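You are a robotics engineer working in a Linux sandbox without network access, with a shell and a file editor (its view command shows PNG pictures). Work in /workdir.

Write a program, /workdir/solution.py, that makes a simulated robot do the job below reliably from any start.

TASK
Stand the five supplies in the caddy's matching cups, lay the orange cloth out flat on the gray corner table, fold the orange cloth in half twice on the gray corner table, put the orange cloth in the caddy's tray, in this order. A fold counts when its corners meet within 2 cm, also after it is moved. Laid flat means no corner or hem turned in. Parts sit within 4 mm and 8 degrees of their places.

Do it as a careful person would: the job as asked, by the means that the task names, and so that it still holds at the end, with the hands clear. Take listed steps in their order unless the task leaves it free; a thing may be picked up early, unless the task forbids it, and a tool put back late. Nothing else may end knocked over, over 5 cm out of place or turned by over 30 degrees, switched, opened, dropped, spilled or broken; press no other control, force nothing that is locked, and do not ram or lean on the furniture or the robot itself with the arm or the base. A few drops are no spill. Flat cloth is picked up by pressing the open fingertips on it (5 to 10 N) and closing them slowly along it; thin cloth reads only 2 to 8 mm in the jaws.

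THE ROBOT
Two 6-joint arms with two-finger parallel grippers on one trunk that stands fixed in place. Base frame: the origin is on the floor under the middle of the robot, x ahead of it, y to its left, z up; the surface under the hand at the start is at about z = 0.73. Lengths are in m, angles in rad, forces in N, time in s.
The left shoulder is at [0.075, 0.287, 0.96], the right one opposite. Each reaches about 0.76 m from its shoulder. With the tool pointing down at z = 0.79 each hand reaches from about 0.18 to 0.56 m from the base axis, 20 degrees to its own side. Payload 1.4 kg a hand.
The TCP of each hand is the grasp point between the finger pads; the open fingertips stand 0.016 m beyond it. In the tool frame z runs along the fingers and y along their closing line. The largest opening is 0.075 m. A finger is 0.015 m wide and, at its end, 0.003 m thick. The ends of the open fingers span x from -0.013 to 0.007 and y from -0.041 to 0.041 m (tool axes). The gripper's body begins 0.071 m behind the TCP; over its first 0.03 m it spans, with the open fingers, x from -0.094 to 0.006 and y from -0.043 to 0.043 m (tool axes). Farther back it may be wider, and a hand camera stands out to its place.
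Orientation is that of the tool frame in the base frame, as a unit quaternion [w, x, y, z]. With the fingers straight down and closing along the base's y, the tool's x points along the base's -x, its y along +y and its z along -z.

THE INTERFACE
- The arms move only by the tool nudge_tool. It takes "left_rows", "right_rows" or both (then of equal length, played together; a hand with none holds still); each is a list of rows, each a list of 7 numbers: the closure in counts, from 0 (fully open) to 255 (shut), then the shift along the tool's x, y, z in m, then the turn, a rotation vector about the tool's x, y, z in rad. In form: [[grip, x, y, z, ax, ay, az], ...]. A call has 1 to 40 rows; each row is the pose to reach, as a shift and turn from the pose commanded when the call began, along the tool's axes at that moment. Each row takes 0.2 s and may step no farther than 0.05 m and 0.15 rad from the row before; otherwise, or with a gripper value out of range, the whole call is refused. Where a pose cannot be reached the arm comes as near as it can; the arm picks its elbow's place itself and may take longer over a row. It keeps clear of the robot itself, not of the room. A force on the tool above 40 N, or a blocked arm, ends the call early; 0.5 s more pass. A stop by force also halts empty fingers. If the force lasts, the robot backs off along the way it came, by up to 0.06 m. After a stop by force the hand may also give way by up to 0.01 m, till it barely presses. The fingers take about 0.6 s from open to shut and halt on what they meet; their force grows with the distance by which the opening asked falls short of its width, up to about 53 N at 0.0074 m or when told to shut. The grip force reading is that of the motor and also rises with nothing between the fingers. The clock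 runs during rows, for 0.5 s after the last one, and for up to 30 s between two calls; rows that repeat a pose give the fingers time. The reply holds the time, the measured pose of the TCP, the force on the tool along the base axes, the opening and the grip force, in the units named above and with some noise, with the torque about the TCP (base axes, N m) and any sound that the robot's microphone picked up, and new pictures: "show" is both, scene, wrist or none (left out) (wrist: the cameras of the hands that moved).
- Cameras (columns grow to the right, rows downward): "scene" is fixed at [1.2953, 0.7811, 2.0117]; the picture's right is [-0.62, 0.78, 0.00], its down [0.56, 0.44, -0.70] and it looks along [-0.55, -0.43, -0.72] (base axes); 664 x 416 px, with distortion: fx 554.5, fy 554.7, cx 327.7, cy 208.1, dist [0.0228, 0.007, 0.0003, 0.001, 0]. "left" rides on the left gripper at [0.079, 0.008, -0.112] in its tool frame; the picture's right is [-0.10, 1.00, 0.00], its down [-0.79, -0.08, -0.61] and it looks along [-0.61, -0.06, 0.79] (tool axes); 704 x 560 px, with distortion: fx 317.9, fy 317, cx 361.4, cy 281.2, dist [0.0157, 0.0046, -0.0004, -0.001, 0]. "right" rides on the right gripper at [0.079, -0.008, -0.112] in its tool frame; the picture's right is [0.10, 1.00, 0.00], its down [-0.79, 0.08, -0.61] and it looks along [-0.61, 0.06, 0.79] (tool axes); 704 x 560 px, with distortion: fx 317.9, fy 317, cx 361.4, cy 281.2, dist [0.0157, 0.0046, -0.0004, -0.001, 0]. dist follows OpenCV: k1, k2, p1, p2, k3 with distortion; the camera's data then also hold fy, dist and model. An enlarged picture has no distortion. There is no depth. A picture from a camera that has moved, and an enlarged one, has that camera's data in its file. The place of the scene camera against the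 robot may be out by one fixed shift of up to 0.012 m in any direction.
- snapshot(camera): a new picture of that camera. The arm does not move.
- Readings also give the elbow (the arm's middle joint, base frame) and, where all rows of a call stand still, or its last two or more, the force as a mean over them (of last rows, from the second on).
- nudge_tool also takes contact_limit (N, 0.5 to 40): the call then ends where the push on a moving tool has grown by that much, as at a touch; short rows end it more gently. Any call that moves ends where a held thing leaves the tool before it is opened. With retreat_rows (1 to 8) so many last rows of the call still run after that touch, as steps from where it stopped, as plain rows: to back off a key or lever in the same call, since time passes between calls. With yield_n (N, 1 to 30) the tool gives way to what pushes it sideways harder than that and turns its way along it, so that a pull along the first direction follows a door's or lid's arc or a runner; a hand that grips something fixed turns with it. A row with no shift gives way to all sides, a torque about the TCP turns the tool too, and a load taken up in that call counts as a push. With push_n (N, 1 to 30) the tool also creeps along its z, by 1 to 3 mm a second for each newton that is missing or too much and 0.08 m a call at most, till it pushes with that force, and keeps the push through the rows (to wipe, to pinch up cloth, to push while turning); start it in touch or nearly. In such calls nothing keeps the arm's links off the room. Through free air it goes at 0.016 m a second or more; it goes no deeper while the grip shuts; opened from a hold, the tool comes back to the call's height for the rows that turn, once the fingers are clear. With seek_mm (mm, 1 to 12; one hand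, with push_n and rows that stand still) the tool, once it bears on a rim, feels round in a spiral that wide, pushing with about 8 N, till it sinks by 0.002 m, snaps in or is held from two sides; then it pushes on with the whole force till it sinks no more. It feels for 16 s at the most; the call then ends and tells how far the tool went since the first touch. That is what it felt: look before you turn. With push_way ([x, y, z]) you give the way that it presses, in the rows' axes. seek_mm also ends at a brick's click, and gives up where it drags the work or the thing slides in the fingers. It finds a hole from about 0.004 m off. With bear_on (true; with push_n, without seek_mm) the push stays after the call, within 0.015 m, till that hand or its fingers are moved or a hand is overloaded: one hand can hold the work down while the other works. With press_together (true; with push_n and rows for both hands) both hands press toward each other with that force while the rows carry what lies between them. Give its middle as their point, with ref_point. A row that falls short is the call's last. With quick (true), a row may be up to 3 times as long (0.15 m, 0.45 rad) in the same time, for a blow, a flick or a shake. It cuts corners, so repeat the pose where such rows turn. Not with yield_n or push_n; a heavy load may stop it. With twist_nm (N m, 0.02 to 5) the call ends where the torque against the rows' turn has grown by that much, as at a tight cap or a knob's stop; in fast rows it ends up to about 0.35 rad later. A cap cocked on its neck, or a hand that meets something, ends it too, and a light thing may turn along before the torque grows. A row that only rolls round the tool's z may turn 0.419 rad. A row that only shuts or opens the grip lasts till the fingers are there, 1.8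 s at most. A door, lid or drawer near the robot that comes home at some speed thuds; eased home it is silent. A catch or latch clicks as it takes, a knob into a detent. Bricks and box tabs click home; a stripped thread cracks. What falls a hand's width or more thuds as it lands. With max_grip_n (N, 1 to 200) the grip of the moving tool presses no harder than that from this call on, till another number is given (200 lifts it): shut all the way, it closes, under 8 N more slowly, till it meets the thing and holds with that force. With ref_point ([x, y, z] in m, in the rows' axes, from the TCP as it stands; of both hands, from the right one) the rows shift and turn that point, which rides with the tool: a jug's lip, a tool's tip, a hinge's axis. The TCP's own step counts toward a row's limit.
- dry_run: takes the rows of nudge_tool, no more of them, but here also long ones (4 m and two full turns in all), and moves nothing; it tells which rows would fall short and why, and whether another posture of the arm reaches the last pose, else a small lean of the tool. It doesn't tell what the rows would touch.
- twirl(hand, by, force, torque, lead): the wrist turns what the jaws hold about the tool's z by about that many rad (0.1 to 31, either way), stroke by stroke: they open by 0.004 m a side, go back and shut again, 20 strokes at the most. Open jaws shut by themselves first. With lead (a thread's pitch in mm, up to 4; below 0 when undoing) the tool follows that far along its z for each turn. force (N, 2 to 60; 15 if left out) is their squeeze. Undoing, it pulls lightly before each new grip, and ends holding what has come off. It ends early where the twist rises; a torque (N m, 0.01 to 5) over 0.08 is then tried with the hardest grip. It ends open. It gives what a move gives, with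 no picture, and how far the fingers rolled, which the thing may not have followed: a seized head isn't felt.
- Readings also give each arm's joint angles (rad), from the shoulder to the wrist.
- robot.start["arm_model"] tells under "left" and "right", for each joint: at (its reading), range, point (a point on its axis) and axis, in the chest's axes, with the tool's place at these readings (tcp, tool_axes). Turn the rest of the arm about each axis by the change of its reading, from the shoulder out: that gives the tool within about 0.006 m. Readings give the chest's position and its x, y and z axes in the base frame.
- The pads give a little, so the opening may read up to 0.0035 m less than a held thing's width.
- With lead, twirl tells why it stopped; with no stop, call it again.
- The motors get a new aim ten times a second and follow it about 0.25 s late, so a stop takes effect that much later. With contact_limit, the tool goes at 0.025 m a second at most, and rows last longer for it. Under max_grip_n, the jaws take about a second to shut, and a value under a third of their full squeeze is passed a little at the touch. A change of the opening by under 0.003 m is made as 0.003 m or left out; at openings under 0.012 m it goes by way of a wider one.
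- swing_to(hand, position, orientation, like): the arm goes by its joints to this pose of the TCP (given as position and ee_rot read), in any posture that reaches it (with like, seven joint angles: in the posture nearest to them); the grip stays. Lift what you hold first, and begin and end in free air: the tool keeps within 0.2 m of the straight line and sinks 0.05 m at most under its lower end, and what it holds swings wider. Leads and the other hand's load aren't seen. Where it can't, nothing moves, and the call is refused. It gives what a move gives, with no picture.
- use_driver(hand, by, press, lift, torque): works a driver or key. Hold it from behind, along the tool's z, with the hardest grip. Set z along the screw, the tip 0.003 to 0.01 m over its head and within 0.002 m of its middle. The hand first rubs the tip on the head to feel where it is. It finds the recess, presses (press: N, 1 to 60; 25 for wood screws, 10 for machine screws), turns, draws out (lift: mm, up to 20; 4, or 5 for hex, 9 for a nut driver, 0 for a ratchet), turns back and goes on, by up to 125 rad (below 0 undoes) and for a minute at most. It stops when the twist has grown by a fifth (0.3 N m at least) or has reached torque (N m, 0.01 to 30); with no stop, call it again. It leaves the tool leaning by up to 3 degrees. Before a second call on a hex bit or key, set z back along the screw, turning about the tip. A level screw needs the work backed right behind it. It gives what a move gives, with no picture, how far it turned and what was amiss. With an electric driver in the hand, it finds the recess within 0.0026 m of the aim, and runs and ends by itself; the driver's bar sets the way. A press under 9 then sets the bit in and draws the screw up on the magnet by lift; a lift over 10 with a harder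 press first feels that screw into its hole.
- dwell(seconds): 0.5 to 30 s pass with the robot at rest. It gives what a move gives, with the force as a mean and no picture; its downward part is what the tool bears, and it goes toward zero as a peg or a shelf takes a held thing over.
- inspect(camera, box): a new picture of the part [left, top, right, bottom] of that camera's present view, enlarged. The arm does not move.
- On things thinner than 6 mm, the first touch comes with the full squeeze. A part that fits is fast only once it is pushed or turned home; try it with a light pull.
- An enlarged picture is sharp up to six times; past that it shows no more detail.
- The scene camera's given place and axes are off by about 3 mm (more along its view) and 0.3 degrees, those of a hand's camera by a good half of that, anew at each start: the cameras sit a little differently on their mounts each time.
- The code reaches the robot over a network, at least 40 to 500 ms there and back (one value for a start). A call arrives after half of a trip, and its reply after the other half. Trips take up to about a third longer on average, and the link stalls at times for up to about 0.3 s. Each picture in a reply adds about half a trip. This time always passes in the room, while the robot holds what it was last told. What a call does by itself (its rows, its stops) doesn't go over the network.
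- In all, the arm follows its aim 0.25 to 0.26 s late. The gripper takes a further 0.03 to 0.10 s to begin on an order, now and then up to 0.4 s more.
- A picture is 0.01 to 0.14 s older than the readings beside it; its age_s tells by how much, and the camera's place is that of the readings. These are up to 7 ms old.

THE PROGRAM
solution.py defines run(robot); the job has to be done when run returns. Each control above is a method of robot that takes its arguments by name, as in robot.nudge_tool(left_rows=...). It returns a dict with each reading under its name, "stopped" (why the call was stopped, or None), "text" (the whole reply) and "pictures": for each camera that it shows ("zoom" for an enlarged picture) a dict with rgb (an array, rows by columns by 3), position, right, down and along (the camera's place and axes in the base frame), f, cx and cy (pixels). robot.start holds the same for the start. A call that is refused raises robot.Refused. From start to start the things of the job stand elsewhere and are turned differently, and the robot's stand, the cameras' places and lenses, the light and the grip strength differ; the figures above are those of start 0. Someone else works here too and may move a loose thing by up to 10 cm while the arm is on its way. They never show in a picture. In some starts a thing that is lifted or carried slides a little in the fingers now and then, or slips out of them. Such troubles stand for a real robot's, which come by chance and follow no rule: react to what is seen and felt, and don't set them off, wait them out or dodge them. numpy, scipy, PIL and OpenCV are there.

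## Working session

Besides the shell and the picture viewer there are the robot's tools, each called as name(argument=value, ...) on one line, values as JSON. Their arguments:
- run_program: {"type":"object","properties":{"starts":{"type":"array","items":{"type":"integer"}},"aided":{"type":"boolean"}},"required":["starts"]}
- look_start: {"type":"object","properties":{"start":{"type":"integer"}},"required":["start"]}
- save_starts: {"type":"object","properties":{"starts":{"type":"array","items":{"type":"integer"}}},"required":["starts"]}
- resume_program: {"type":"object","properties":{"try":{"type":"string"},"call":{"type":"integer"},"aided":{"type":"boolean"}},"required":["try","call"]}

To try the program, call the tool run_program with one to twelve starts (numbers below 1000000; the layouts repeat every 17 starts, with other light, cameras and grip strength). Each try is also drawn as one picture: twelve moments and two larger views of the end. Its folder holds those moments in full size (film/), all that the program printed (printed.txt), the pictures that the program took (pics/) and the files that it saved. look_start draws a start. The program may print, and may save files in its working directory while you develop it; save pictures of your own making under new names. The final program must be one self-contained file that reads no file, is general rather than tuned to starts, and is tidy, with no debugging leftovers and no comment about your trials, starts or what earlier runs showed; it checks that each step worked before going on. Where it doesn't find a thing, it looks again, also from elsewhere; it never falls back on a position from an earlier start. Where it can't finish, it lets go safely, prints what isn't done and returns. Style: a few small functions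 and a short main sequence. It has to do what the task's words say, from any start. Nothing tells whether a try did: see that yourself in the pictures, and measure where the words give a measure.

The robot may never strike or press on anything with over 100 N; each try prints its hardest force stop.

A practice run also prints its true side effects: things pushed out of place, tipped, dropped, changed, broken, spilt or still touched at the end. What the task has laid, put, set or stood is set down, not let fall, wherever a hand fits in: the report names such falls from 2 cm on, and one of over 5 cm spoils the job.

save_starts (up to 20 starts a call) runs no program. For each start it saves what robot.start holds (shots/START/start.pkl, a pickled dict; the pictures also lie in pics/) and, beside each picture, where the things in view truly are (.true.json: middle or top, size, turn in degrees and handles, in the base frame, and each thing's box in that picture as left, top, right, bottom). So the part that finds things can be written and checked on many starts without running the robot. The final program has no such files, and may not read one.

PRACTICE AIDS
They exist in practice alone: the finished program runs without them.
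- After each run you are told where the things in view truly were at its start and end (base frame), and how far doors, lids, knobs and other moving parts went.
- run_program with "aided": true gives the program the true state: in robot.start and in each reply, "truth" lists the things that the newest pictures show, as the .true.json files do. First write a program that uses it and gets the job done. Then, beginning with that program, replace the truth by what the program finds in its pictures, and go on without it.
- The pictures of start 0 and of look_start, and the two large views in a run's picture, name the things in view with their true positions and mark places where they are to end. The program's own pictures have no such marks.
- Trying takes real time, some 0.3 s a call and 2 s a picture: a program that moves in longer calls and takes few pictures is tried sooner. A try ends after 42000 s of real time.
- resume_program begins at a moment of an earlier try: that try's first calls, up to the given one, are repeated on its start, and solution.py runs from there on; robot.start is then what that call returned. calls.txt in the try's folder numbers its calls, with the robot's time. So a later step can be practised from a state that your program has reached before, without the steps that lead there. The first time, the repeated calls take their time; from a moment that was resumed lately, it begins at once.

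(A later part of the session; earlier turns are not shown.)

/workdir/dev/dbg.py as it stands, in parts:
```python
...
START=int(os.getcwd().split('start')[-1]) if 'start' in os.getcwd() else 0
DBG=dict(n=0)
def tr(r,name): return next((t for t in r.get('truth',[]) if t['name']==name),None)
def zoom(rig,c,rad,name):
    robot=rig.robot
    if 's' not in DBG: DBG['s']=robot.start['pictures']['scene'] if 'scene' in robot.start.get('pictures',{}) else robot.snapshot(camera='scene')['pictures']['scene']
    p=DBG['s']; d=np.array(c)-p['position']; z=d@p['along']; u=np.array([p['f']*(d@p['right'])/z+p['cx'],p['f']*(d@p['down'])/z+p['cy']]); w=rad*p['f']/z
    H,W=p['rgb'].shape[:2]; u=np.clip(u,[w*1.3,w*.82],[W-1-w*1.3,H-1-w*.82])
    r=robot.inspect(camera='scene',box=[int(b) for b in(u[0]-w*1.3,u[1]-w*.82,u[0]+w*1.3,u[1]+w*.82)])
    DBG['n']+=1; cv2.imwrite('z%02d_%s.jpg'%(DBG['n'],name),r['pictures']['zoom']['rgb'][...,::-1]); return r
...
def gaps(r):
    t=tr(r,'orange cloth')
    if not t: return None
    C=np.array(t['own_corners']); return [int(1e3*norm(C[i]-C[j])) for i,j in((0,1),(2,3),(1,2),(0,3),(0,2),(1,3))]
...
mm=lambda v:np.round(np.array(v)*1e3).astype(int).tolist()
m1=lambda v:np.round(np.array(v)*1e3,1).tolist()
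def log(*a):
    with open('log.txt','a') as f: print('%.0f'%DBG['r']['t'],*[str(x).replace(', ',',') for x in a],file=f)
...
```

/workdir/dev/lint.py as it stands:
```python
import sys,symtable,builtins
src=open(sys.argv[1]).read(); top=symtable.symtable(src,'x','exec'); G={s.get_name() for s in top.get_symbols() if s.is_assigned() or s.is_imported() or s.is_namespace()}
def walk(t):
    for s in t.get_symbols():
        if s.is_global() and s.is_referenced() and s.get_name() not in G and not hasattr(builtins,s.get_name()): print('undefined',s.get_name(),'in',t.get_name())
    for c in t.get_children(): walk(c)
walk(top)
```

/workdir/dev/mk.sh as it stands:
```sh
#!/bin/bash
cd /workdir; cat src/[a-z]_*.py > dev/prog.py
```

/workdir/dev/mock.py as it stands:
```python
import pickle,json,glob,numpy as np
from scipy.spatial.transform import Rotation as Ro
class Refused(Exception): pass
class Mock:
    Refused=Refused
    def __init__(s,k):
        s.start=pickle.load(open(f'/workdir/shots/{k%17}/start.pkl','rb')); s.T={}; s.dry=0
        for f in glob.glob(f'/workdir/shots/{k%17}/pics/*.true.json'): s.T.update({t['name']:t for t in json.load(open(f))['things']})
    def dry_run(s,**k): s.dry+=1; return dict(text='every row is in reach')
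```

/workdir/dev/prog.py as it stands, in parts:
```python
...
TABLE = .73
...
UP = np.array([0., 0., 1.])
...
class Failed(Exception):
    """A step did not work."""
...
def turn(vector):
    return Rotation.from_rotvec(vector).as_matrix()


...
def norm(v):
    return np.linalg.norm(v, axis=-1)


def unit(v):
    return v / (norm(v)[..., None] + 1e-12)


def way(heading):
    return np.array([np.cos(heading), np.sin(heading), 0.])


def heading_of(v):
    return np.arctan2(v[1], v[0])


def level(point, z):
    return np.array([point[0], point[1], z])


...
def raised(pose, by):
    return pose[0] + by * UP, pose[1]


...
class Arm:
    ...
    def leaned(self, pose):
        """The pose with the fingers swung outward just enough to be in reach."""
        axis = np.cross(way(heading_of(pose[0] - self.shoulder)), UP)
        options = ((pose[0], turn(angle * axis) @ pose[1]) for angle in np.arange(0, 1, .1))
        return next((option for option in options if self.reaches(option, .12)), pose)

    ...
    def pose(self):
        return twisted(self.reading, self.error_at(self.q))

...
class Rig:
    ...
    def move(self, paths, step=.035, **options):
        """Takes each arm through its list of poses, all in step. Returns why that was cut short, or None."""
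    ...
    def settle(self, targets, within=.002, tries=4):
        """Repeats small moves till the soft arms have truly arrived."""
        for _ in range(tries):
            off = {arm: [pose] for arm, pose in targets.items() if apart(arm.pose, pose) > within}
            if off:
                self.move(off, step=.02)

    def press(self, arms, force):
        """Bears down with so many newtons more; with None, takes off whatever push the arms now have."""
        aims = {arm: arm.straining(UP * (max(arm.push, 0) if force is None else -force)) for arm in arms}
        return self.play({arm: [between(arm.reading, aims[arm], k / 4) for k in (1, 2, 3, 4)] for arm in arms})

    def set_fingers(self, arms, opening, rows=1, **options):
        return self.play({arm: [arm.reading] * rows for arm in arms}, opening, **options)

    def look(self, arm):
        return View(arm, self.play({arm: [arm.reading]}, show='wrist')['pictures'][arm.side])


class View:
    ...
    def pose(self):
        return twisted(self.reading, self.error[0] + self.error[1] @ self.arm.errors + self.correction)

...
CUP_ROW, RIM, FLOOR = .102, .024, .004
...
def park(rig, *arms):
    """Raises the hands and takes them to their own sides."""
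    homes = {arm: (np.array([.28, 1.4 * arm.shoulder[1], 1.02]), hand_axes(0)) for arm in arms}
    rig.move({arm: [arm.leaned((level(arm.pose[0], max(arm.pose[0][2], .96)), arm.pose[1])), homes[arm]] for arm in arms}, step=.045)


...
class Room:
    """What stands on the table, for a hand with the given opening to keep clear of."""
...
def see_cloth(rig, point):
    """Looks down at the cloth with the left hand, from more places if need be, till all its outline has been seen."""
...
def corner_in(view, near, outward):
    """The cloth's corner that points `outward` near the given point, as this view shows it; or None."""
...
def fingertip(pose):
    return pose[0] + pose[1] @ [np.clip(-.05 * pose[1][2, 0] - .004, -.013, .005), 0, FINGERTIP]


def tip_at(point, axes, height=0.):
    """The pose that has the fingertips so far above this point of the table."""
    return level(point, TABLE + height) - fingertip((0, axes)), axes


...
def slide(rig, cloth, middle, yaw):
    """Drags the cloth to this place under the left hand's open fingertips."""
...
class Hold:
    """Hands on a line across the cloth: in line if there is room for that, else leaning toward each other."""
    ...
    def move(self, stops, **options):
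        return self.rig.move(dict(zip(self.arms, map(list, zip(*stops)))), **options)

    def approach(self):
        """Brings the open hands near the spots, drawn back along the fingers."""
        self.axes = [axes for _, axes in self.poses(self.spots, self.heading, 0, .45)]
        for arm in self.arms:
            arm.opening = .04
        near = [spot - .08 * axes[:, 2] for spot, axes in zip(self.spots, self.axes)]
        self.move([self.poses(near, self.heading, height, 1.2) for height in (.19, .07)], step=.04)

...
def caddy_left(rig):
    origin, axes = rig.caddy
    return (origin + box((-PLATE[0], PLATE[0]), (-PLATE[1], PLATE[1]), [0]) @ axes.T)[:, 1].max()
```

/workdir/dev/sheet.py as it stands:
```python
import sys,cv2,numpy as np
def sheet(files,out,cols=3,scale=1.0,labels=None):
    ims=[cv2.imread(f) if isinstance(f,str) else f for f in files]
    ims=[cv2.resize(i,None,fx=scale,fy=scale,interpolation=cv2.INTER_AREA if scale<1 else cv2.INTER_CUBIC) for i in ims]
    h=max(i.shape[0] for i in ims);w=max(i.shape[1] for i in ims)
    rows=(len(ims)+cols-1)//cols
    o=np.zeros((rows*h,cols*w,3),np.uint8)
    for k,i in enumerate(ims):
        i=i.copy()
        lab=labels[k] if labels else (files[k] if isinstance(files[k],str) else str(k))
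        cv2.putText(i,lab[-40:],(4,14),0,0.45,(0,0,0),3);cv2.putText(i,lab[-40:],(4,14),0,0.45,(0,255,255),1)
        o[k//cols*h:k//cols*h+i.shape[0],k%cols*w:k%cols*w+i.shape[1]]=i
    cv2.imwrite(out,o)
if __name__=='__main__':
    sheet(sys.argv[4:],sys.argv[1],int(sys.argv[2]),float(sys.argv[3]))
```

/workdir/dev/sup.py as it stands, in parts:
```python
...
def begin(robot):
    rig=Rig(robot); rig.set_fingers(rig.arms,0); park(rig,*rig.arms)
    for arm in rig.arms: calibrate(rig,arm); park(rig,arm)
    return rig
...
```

View /workdir/dev/s1.png

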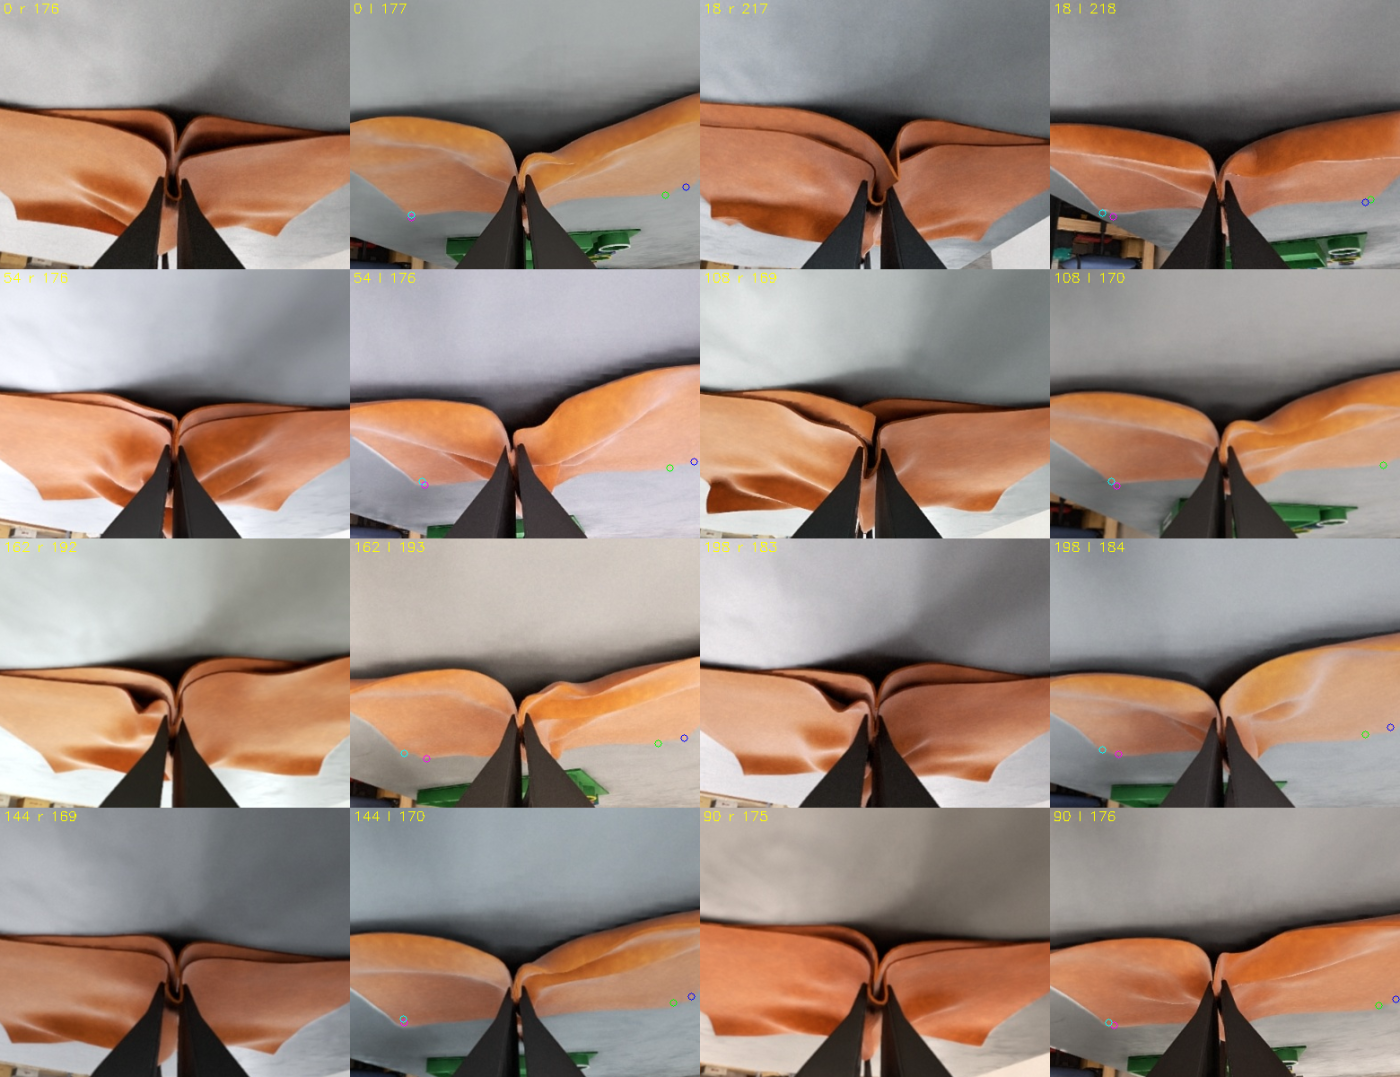

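```bash
cd /workdir
awk '$2>215 && $2<231' runs/022_start72/trace.txt | cut -c1-420; echo; awk '$2>192 && $2<205' runs/022_start180/trace.txt | cut -c1-420; cat dev/x5.py dev/sim.py; grep -n "class Room" -A45 src/c_plan.py
```

```text
86 216.6 {'right_rows': 16, 'left_rows': 16} | l [0.266 0.278 0.932] q[-0.2  -0.23  2.24  1.23  1.01 -1.86] w0.0031 F[1.5, 0.4, 0.6] | r [0.262 0.17  0.922] q[ 1.13  0.65  1.25  0.72  1.35 -0.38] w0.0094 F[2.3, 3.2, 0.5] 
87 221.8 {'right_rows': 19, 'left_rows': 19} | l [0.446 0.281 0.758] q[-0.11  0.71  1.84  0.62  0.98 -1.73] w0.0031 F[-3.9, -1.2, 2.7] | r [0.447 0.165 0.768] q[ 0.82  1.31  0.65  0.67  1.15 -0.63] w0.0094 F[-3.9, -4.2, 0.7] 
88 222.9 {'right_rows': 1, 'left_rows': 1} | l [0.45  0.278 0.754] q[-0.1   0.73  1.81  0.62  0.98 -1.72] w0.0031 F[-4.9, 0.4, 4.3] | r [0.453 0.169 0.759] q[ 0.81  1.38  0.55  0.69  1.13 -0.64] w0.0091 F[-7.4, -6.1, 2.1] 
89 225.4 {'right_rows': 4, 'left_rows': 4} | l [0.454 0.277 0.751] q[-0.1   0.74  1.8   0.61  0.98 -1.71] w0.0252 F[-0.2, 0.3, 0.9] | r [0.454 0.168 0.759] q[ 0.81  1.38  0.54  0.69  1.13 -0.64] w0.0244 F[0.6, 0.9, -0.8] 
90 227.7 {'right_rows': 7, 'left_rows': 7} | l [0.452 0.276 0.818] q[-0.1   0.61  1.71  0.86  0.98 -1.71] w0.0252 F[-0.8, 0.1, -1.3] | r [0.451 0.165 0.809] q[ 0.8   1.18  0.78  0.6   1.12 -0.64] w0.0244 F[-0.5, 0.0, -2.2] 

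86 192.3 {'right_rows': 16, 'left_rows': 16} | l [0.271 0.219 0.932] q[ 0.11 -0.2   2.22  1.07  0.96 -1.41] w0.0026 F[2.9, 0.9, 0.3] | r [0.263 0.113 0.927] q[ 1.07  0.39  1.61  0.57  1.3  -0.44] w0.0034 F[2.5, 3.1, 0.9] 
87 197.2 {'right_rows': 19, 'left_rows': 19} | l [0.439 0.223 0.758] q[ 0.06  0.74  1.78  0.64  0.96 -1.48] w0.0026 F[-4.3, -1.3, 3.2] | r [0.447 0.115 0.769] q[ 0.75  1.06  1.13  0.45  1.14 -0.7 ] w0.0034 F[-6.2, -4.1, 1.8] 
88 198.2 {'right_rows': 1, 'left_rows': 1} | l [0.451 0.223 0.755] q[ 0.05  0.79  1.71  0.66  0.95 -1.49] w0.0026 F[-5.4, -0.5, 4.6] | r [0.456 0.118 0.765] q[ 0.74  1.1   1.08  0.46  1.12 -0.72] w0.0036 F[-7.5, -5.5, 5.5] 
89 200.6 {'right_rows': 4, 'left_rows': 4} | l [0.452 0.223 0.755] q[ 0.05  0.79  1.71  0.66  0.95 -1.49] w0.0062 F[-2.5, -0.9, 2.9] | r [0.458 0.12  0.768] q[ 0.74  1.09  1.07  0.45  1.11 -0.72] w0.007 F[4.2, 2.6, 0.6] ["right hand out of reach, approached as far as the arm can: row 1 (row 1: the arm can't take that pose from this posture; short by 0.0 m and 0.07 rad)"]
90 202.8 {'right_rows': 7, 'left_rows': 7} | l [0.451 0.224 0.816] q[ 0.05  0.67  1.63  0.88  0.96 -1.49] w0.0252 F[1.1, -0.4, -2.8] | r [0.448 0.105 0.807] q[ 0.73  0.98  1.12  0.56  1.1  -0.73] w0.0245 F[0.3, 1.8, -1.7] 
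import sys; sys.path.insert(0,'/workdir/dev')
from sim import *
for k in map(int,sys.argv[1:]):
    M,S=setup(k); st=M.stance
    def s(room,arm,point,heading,tilt,height=0.,twist=.45):
        try: return st(room,arm,point,heading,tilt,height,twist)
        except M.Failed:
            why=[]
            for sw in (-.6,0,.6):
                pose=M.tip_at(point,M.hand_axes(heading+sw,tilt),height); c=pose[0]+pose[1]@M.CAMERA
                why.append((M.mm(c[[0,2]]),M.mm(room.gap(pose)),arm.reaches(M.raised(pose,.01))))
            print('  fail',arm.side,M.mm(point[:2]),'h %.3f head %.0f'%(height,np.degrees(heading)),why); raise
    M.stance=s; M.run(S); print(k,k%17,open('log.txt').read().split('\n')[-2].split()[1],S.short[:2])
"""Kinematic stand-in for the robot: ideal moves, flat drawing of the cloth."""
import sys,os,pickle,numpy as np,cv2; sys.path.insert(0,'/workdir/dev')
from mock import Mock
from scipy.spatial.transform import Rotation as Ro
class Sim(Mock):
    def __init__(s,k,M):
        super().__init__(k); s.M=M; s.r={a:b for a,b in s.start.items() if a!='pictures'}; s.arms={d:M.Arm(d,s.start,np.zeros(12)) for d in('left','right')}
        s.mount={d:(s.start['pictures'][d],a.reading) for d,a in s.arms.items()}; s.poly=np.array(s.T['orange cloth']['own_corners']); s.poly[:,2]=.732; s.short=[]
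    def nudge_tool(s,show=None,**k):
        M=s.M; pics={}
        for d,a in s.arms.items():
            if d+'_rows' not in k: continue
            p,R=a.reading; rows=np.array(k[d+'_rows']); st=np.diff(np.r_[np.zeros((1,6)),rows[:,1:]],axis=0); assert len(rows)<=40 and M.norm(st[:,:3]).max()<.0501
            for row in rows:
                pose=p+R@row[1:4],R@M.turn(row[4:]); q=a.solve(pose,a.q,0)
                if q is None: s.short.append((d,pose[0].round(3).tolist(),round(s.r['t']))); q=a.solve(pose,None,0)
                if q is not None: a.q=q
            a.reading=pose; x,y,z,w=Ro.from_matrix(pose[1]).as_quat(); J=np.zeros(7); J[a.JOINTS]=a.q
            s.r.update({d+'_position':pose[0],d+'_ee_rot':[w,x,y,z],d+'_joint angles':J,d+'_width':max(.002,.075*(1-row[0]/255))}); a.read(s.r)
            if show:
                c,(p0,R0)=s.mount[d]; W=lambda pose:pose[1]@R0.T; pic=dict(c,position=pose[0]+W(pose)@(c['position']-p0),**{n:W(pose)@c[n] for n in('right','down','along')}); pic.pop('dist',0)
                t=a.pose; H,Wd=c['rgb'].shape[:2]; u,v=np.meshgrid(np.arange(Wd),np.arange(H)); ray=(pic['along']+((u-c['cx'])/c['f'])[...,None]*pic['right']+((v-c['cy'])/c['f'])[...,None]*pic['down'])@(W(t)@W(pose).T).T
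                e=t[0]+W(t)@(c['position']-p0); G=e+ray*((.732-e[2])/np.minimum(ray[...,2:],-.01)); sg=np.array([np.cross(b-a_,G-a_)[...,2] for a_,b in zip(s.poly,np.roll(s.poly,-1,0))])
                im=np.full((H,Wd,3),150,np.uint8); im[(sg>0).all(0)|(sg<0).all(0)]=(240,130,30); pic['rgb']=im; pics[d]=pic
        s.r['t']+=.5+.2*len(rows); return dict(s.r,stopped=None,text='',pictures=pics,truth=[])
    def snapshot(s,camera): return dict(truth=[dict(name='orange cloth',own_corners=s.poly,lies_open=1,top_z=.73)],pictures=s.start['pictures'])
    def inspect(s,**k): return dict(truth=s.snapshot(0)['truth'],pictures=dict(zoom=dict(rgb=np.zeros((4,4,3),np.uint8))))
def setup(k):
    os.makedirs(f'/tmp/sim_start{k}',exist_ok=True); os.chdir(f'/tmp/sim_start{k}'); os.system('rm -f *'); import importlib.util as I
    sp=I.spec_from_file_location('sol','/workdir/solution.py'); M=I.module_from_spec(sp); sp.loader.exec_module(M); S=Sim(k,M); M.dump=lambda *a,**k:0
    def begin(robot):
        rig=M.Rig(robot); g=S.T['green caddy']; rig.state[:3]=*g['centre'][:2],np.radians(g['yaw']); rig.set_fingers(rig.arms,0); M.park(rig,*rig.arms); return rig
    M.begin=begin; slide=M.slide; drape=M.drape
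    def t(rig,cloth,goal,yaw): slide(rig,cloth,goal,yaw); S.poly=M.level(goal,.732)+(S.poly-S.poly.mean(0))@M.turn((yaw-cloth.yaw)*M.UP).T
    def rect(r,l,v): S.poly=np.array([r,l,l+v,r+v]); S.poly[:,2]=.732
    def d(rig,cloth,*a):
        h=drape(rig,cloth,*a); mid=np.mean(h.ends,0); w=cloth.sides[1]/2; rect(mid+[-.14,-w,0],mid+[-.14,w,0],np.array([.145,0,0])); return h
    def fan(rig,name,c):
        M.log(name); o,a=rig.caddy
        return (o+a@[.065,-.095,0],M.unit(a@[1,-1,0])) if name in('tray','last') else (S.poly[0]*1,M.unit(np.array([-1.,-1,0])))
    M.fan=fan; M.slide=t; M.drape=d; M.Rig.press=lambda *a:None
    return M,S
if __name__=='__main__':
    for k in map(int,sys.argv[1:]):
        M,S=setup(k); M.run(S); L=open('log.txt').read().split('\n')[:-1]; print(k,k%17,L[-1].split()[1],'t',round(S.r['t']),'short',S.short[:1],len(S.short),[l[4:] for l in L if 'None' in l or 'no tray' in l],flush=True)
26:class Room:
27-    """What stands on the table, for a hand with the given opening to keep clear of."""
28-
29-    def __init__(self, rig, opening, besides=None):
30-        (origin, axes), (x, y) = rig.caddy, PLATE
31-        corners = np.array([(-x, -y), (x, -y), (x, TRAY_END), (-x, TRAY_END), (-x, -y), (-x, CUP_ROW), (x, CUP_ROW)])
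32-        walls = np.concatenate([np.linspace(corners[k], corners[k + 1], 30) for k in (0, 1, 2, 3, 5)])
33-        self.supplies = [s.surface(s.in_cup(rig.caddy) if s.done else s.place) for s in rig.supplies
34-                         if s is not besides and (s.done or s.place is not None)]
35-        self.points = np.concatenate([rig.soft, origin + np.c_[walls, np.full(len(walls), RIM - .004)] @ axes.T, *self.supplies])
36-        self.give = .02 * (np.arange(len(self.points)) < len(rig.soft))
37-        parts = hand_parts(opening)
38-        self.faces = [np.unique(ConvexHull(part).equations.round(5), axis=0) for part in parts]
39-        self.corners = np.concatenate(parts[2:])
40-
41-    def gap(self, pose):
42-        """The least gap between the hand and the table or anything on it."""
43-        p, axes = pose
44-        near = norm(self.points - p) < .25
45-        local = np.c_[(self.points[near] - p) @ axes, np.ones(near.sum())].T
46-        gaps = [((faces @ local).max(0) + self.give[near]).min(initial=1) for faces in self.faces]
47-        return min(*gaps, p[2] + (self.corners @ axes[2]).min() - TABLE - .008)
48-
49-
50-class Planner:
51-    """Chooses how the right hand takes one supply and where it sets it down, clear of everything else."""
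52-
53-    def __init__(self, rig, supply):
54-        self.rig, self.supply, self.opening = rig, supply, 2 * supply.radius + .016
55-        self.room, (origin, axes) = Room(rig, self.opening, supply), rig.caddy
56-        spots = origin + np.array([(0, -.035, 0), (-.04, -.045, 0), (.04, -.045, 0), (0, 0, 0), (0, -.07, 0)]) @ axes.T
57-        self.spots = [spot for spot in spots if all(norm((other - spot)[:, :2]).min() > .06 for other in self.room.supplies)]
58-
59-    def cost(self, pose):
60-        p, axes = pose
61-        reach = [norm((point - self.rig.right.shoulder)[:2]) for point in (p, p - .2 * axes[:, 2])]
62-        if reach[1] > max(.44, reach[0] + .02):  # the wrist would swing out over unseen ground
63-            return np.inf
64-        roll = 1 - axes[:2, 0] @ unit((self.rig.right.shoulder - p)[:2])
65-        return (max(0, .012 - self.room.gap(pose)) / .004) ** 2 + 6 * (1 + axes[2, 2]) + .3 * roll + 3 * apart((p, self.rig.right.pose[1]), pose)
66-
67-    def cheapest(self, options, limit):
68-        """Of options that are tuples of poses, the cheapest one under the limit that the arm can reach."""
69-        arm = self.rig.right
70-        for cost, poses in sorted(((sum(map(self.cost, poses)), poses) for poses in options), key=lambda o: o[0]):
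71-            if cost >= limit:
```

```bash
cd /workdir; grep -n "def regrip" -A22 dev/exp14.py; grep -n "def run_cloth" -A30 dev/exp14.py; python dev/sheet.py dev/s2.png 4 0.5 runs/022_start{0,36,90,198}/z0{2,3}_*.jpg runs/022_start{18,54,162,198}/z05*.jpg
```

```text
57:def regrip(rig,old,shift,roll,closing,name):
58-    v=unit(level(old.ends[1]-old.ends[0],0)); out=np.cross(v,UP); h=Grip(rig,old.arms,[p+shift*out for p in old.ends],heading_of(v)); h.roll=roll; h.approach(); [rig.look(a) for a in h.arms]
59-    log(name,mm(shift),roll); h.pinch(.056,7,closing,.004); return h
60-CARRY=[(0,.1),(.012,.1),(.012,.25),(.02,.25)]
61-def run_cloth(robot,k):
62-    rig=begin(robot); R,L=rig.right,rig.left; closing=(7,25,200)[k%3]; op=(.05,.057)[k//3%2]
63-    for s in rig.supplies: s.done=True
64-    cloth=see_cloth(rig,[.5,.33]); y0=np.clip(caddy_left(rig)+.085,.09,.155); log('closing',closing,'opening',mm(op))
65-    cloth=place_cloth(rig,cloth,np.array([.41,y0+.14,TABLE]),0,.035,'slid'); park(rig,L)
66-    drape(rig,cloth,(.014,.014),8,op,closing,np.array([.42,y0+.135,TABLE]),'fold1',1)
67-    cloth=see_cloth(rig,[.35,y0+.135]); goal=np.array([.405,y0+.077,TABLE])
68-    slide(rig,cloth,goal,-np.pi/2); cloth=see_cloth(rig,goal); show_cloth(rig,cloth,'turned')
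69-    if cloth.sides[0]<.2: raise Failed('not turned')
70-    cloth=place_cloth(rig,cloth,goal,0,.025,'slid'); park(rig,L); vecs(rig,'strip',goal,.17,1); end=np.array([.42,y0+.077,TABLE])
71-    h=drape(rig,cloth,(.012,.02),12,op,closing,end,'fold2',2); show_cloth(rig,see_cloth(rig,end-[.07,0,0]),'two'); park(rig,L)
72-    h=regrip(rig,h,*CARRY[k%4],closing,'again'); h.lay(end,np.pi/2,way(0),.04,0,.147,'again',2); h.release(way(0)*.003); park(rig,R,L); vecs(rig,'again',end-[.07,0,0])
73-    h=regrip(rig,h,*CARRY[k%4],closing,'tray'); o,a=rig.caddy; out=-a[:,1]
74-    h.lay(o+a@[0,-.035-.063,0],heading_of(-a[:,0]),out,.015,FLOOR,.147,'tray',2); h.release(out*.003); park(rig,R,L); vecs(rig,'tray',o)
75-def run(robot):
76-    DBG['cap']=400
77-    try: run_cloth(robot,START//17)
78-    except (TimeUp,Failed) as e: print('ended',repr(e))
61:def run_cloth(robot,k):
62-    rig=begin(robot); R,L=rig.right,rig.left; closing=(7,25,200)[k%3]; op=(.05,.057)[k//3%2]
63-    for s in rig.supplies: s.done=True
64-    cloth=see_cloth(rig,[.5,.33]); y0=np.clip(caddy_left(rig)+.085,.09,.155); log('closing',closing,'opening',mm(op))
65-    cloth=place_cloth(rig,cloth,np.array([.41,y0+.14,TABLE]),0,.035,'slid'); park(rig,L)
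66-    drape(rig,cloth,(.014,.014),8,op,closing,np.array([.42,y0+.135,TABLE]),'fold1',1)
67-    cloth=see_cloth(rig,[.35,y0+.135]); goal=np.array([.405,y0+.077,TABLE])
68-    slide(rig,cloth,goal,-np.pi/2); cloth=see_cloth(rig,goal); show_cloth(rig,cloth,'turned')
69-    if cloth.sides[0]<.2: raise Failed('not turned')
70-    cloth=place_cloth(rig,cloth,goal,0,.025,'slid'); park(rig,L); vecs(rig,'strip',goal,.17,1); end=np.array([.42,y0+.077,TABLE])
71-    h=drape(rig,cloth,(.012,.02),12,op,closing,end,'fold2',2); show_cloth(rig,see_cloth(rig,end-[.07,0,0]),'two'); park(rig,L)
72-    h=regrip(rig,h,*CARRY[k%4],closing,'again'); h.lay(end,np.pi/2,way(0),.04,0,.147,'again',2); h.release(way(0)*.003); park(rig,R,L); vecs(rig,'again',end-[.07,0,0])
73-    h=regrip(rig,h,*CARRY[k%4],closing,'tray'); o,a=rig.caddy; out=-a[:,1]
74-    h.lay(o+a@[0,-.035-.063,0],heading_of(-a[:,0]),out,.015,FLOOR,.147,'tray',2); h.release(out*.003); park(rig,R,L); vecs(rig,'tray',o)
75-def run(robot):
76-    DBG['cap']=400
77-    try: run_cloth(robot,START//17)
78-    except (TimeUp,Failed) as e: print('ended',repr(e))
```

View /workdir/dev/s2.png

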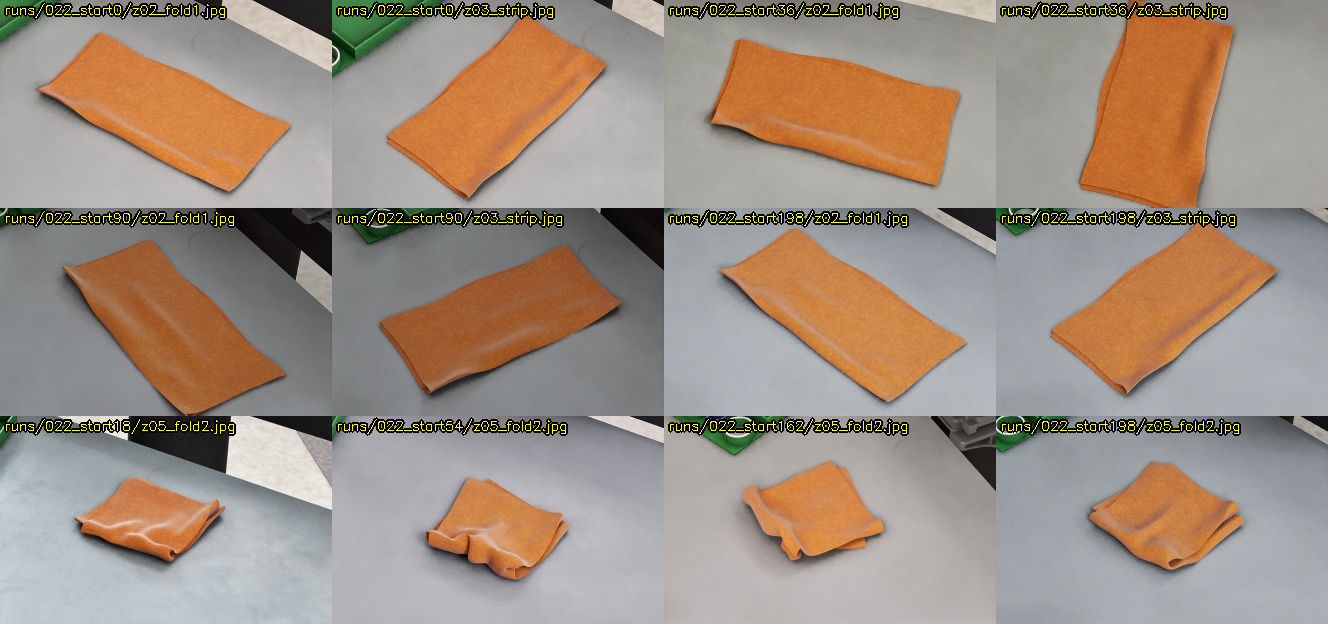

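```bash
cd /workdir; cat > dev/exp16.py <<'E'
def show_cloth(rig,cloth,name): log(name,'sides',mm(cloth.sides),'mid',mm(cloth.middle[:2]),'yaw %.0f'%np.degrees(cloth.yaw))
_mv=Hold.move
def _m(self,stops,**k):
    st=_mv(self,stops,**k)
    if st: log('MOVE',st[:70])
    return st
Hold.move=_m
def place_cloth(rig,cloth,goal,yaw,within,name):
    for _ in range(2):
        if norm((cloth.middle-goal)[:2])<within and abs(cloth.yaw-yaw)<.17: break
        slide(rig,cloth,goal,yaw); cloth=see_cloth(rig,goal)
    return cloth
def vecs(rig,name,c,n=2,frame=0):
    t=tr(zoom(rig,c,.17,name),'orange cloth')
    if not t: return log(name,None)
    old=DBG.get('C'); DBG['C']=C=np.array(t['own_corners']); g=gaps(dict(truth=[t])); W=m1([a.width for a in rig.arms[::-1]]); R=turn(frame*UP); dim=3 if 'hang' in name else 2
    if n==1: log(name,[mm(((C[i]-C[j])@R)[:dim]) for i,j in((1,2),(0,3))],'top',mm(t['top_z']-TABLE),W if dim==3 else '')
    elif n==2: log(name,'=%d'%max(g),[mm(((C[i]-C.mean(0))@R)[:dim]) for i in(1,2,3,0)],'top',mm(t['top_z']-TABLE),W if dim==3 else '')
    elif n==3 and old is not None: log(name,[mm(((C[i]-old[i])@R)[:2]) for i in(1,2,3,0)])
class Grip(Hold):
    roll=0; stretch=0
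    def poses(s,points,heading,height,twist):
        P=super().poses(points,heading,height,twist)
        return [tip_at(p,turn(s.roll*way(heading))@ax,height) for p,(_,ax) in zip(points,P)] if s.roll else P
    def carrying(s,middle,heading,height):
        half=(s.span/2+s.stretch)*way(heading); return s.poses((middle-half,middle+half),heading,height,1.2)
    def pinch(s,opening,force,rest=0,lift=.04,watch=False):
        rig=s.rig; above=lambda h:[tip_at(p,ax,h+rest) for p,ax in zip(s.spots,s.axes)]
        for arm in s.arms: arm.opening=opening
        s.move([above(.03),above(.014)],step=.02); rig.settle(dict(zip(s.arms,above(.011))),.0025,4); s.move([above(0)],step=.004); note=[]
        for _ in range(4):
            if force: rig.press(s.arms,force)
            note.append([round(a.push) for a in s.arms])
            if not _: note.append([mm(fingertip(a.pose)-level(p,TABLE)) for a,p in zip(s.arms,s.spots)])
            r=rig.set_fingers(s.arms,0,1,max_grip_n=25); note.append(m1([a.width for a in s.arms]))
            if not r['stopped']:
                if force: rig.press(s.arms,-force)
                break
            note.append('STOP')
            for a in s.arms: a.opening=max(a.width-.004,0)
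        rig.set_fingers(s.arms,0,2,max_grip_n=200); s.spots=[fingertip(a.pose) for a in s.arms]; s.span=norm((s.spots[0]-s.spots[-1])[:2])
        log(' pinch',*note,m1([a.width for a in s.arms]),'span',mm(s.span))
        if watch: vecs(rig,' drawn',np.mean(s.spots,0),3)
        s.roll=0; s.room=Room(rig,.025); s.move([s.carrying(np.mean(s.spots,0),s.heading,lift+rest)],step=.012)
    def lay(s,end,heading,onward,run_up,floor,length,name,n):
        rig=s.rig; middle,start,hang=np.mean(s.spots,0),end-(length+run_up)*onward,length+.033+8*floor
        if n==2: [rig.look(a) for a in s.arms]
        stops=[s.carrying(middle,s.heading,h) for h in(hang/2,hang)]+[s.carrying(middle+t*(start-middle),s.heading+t*(heading-s.heading),hang) for t in(.25,.5,.75,1,1)]
        down=[s.carrying(end-t*length*onward,heading,floor+.008+t*(length-.02)) for t in(1,.57,.14,0)]
        s.move(stops,step=.025); s.frame=heading_of(onward); s.onward=onward; s.floor=floor; s.last=heading
        if n==2: vecs(rig,name+'_hang',level(start,TABLE+.08),n,s.frame)
        s.move(down,step=.015); rig.settle(dict(zip(s.arms,s.carrying(end,heading,floor+.005))),.004,1); s.ends=[fingertip(a.pose) for a in s.arms]
    def let_go(s,over):
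        s.rig.set_fingers(s.arms,.02,4); poses=[(a.pose[0]+(over or .003)*s.onward,a.pose[1]) for a in s.arms]
        if over: s.move([[raised(p,.003) for p in poses]],step=.005)
        s.move([[a.leaned(raised(p,up)) for a,p in zip(s.arms,poses)] for up in(.006,.08)],step=.015); park(s.rig,*s.arms)
def drape(rig,cloth,insets,force,op,end,name,n,stretch,over):
    C=cloth.corners; ahead=unit(C[1]-C[0]+(C[2]-C[3])*(n==1)); v=np.cross(UP,ahead); a=(C[0]+C[1])/2; b=(C[2]+C[3])/2
    if n==2:
        d=(cloth.points-a)[abs((cloth.points-a)@ahead)<.02]@v; log(' edges',mm([d.min(),d.max(),(b-a)@v])); a,b=a+d.min()*v,a+d.max()*v
    h=Grip(rig,(rig.right,rig.left),[a+insets[0]*v,b-insets[1]*v],heading_of(v)); h.stretch=stretch; h.approach(); note=[]
    for i,arm in enumerate(h.arms):
        view=rig.look(arm); pair,out=((C[3],C[2]),v) if i and n==1 else((C[0],C[1]),-v); e=[corner_in(view,c,unit(out+k*ahead)) for c,k in zip(pair,(-1,1))]
        if e[0] is not None and e[1] is not None: u=unit(e[1]-e[0]); d=((e[0]+e[1])/2-h.spots[i])@u; h.spots[i]=h.spots[i]+d*u; note.append((mm(d),mm(norm(e[0]-e[1]))))
        else: note.append(None)
        h.spots[i]=h.spots[i]-.003*ahead*(n==1)
    if n==2: log(' centre',*note)
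    h.pinch(op,force,watch=n==2); h.lay(end,np.pi/2,way(0),.04,0,.147,name,n); h.let_go(over); vecs(rig,name,end-[.07,0,0],n); return h
def regrip(rig,old,shift,force,op):
    v=unit(level(old.ends[1]-old.ends[0],0)); h=Grip(rig,old.arms,[p+shift*old.onward for p in old.ends],heading_of(v)); h.stretch=.001; h.approach(); [rig.look(a) for a in h.arms]
    h.pinch(op,force,.003,watch=True); return h
def to_strip(rig,stretch,over):
    for s in rig.supplies: s.done=True
    cloth=see_cloth(rig,[.5,.33]); y0=np.clip(caddy_left(rig)+.085,.09,.155)
    cloth=place_cloth(rig,cloth,np.array([.41,y0+.14,TABLE]),0,.035,'slid'); park(rig,rig.left)
    drape(rig,cloth,(.012,.012),8,.04,np.array([.42,y0+.135,TABLE]),'fold1',1,stretch,over)
    cloth=see_cloth(rig,[.35,y0+.135]); goal=np.array([.405,y0+.077,TABLE])
    slide(rig,cloth,goal,np.pi/2); cloth=see_cloth(rig,goal)
    if cloth.sides[0]<.2: raise Failed('not turned')
    cloth=place_cloth(rig,cloth,goal,0,.025,'slid'); park(rig,rig.left); vecs(rig,'strip',goal,1); return cloth,y0
def run_cloth(robot,k):
    rig=begin(robot); inset=(.018,.028)[k%2]; force=(8,14)[k//2%2]; over=(0,0,.025)[k//4]; again=(0,6,6)[k//4]; stretch=(.002,.005)[k%3>0]
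    log('inset',mm(inset),'force',force,'over',mm(over),'again',again,'stretch',mm(stretch))
    cloth,y0=to_strip(rig,stretch,(0,.025)[k%3==2]); end=np.array([.43,y0+.077,TABLE]); shift=.01 if over else .006
    h=drape(rig,cloth,(inset,.018),force,.04,end,'fold2',2,.001,over)
    h=regrip(rig,h,shift,again,.04); o,a=rig.caddy; out=-a[:,1]
    h.lay(o+a@[0,-.035-.052,0],heading_of(-a[:,0]),out,.025,FLOOR,.147,'tray',2); h.let_go(over); vecs(rig,'tray',o,2,h.frame)
def run(robot):
    DBG['cap']=380
    try: run_cloth(robot,START//17)
    except (TimeUp,Failed) as e: print('ended',repr(e))
E
sh dev/mk.sh; cat dev/prog.py dev/dbg.py dev/sup.py dev/exp16.py > solution.py; python dev/lint.py solution.py; python dev/x5.py 0 18 36 54 72 90 108 126 144 162 180 198 2>&1 | tail -30
```

```text
0 0 tray []
18 1 tray []
36 2 tray []
54 3 tray []
72 4 tray []
90 5 tray []
108 6 tray []
126 7 tray []
144 8 tray []
162 9 tray []
180 10 tray []
198 11 tray []
```

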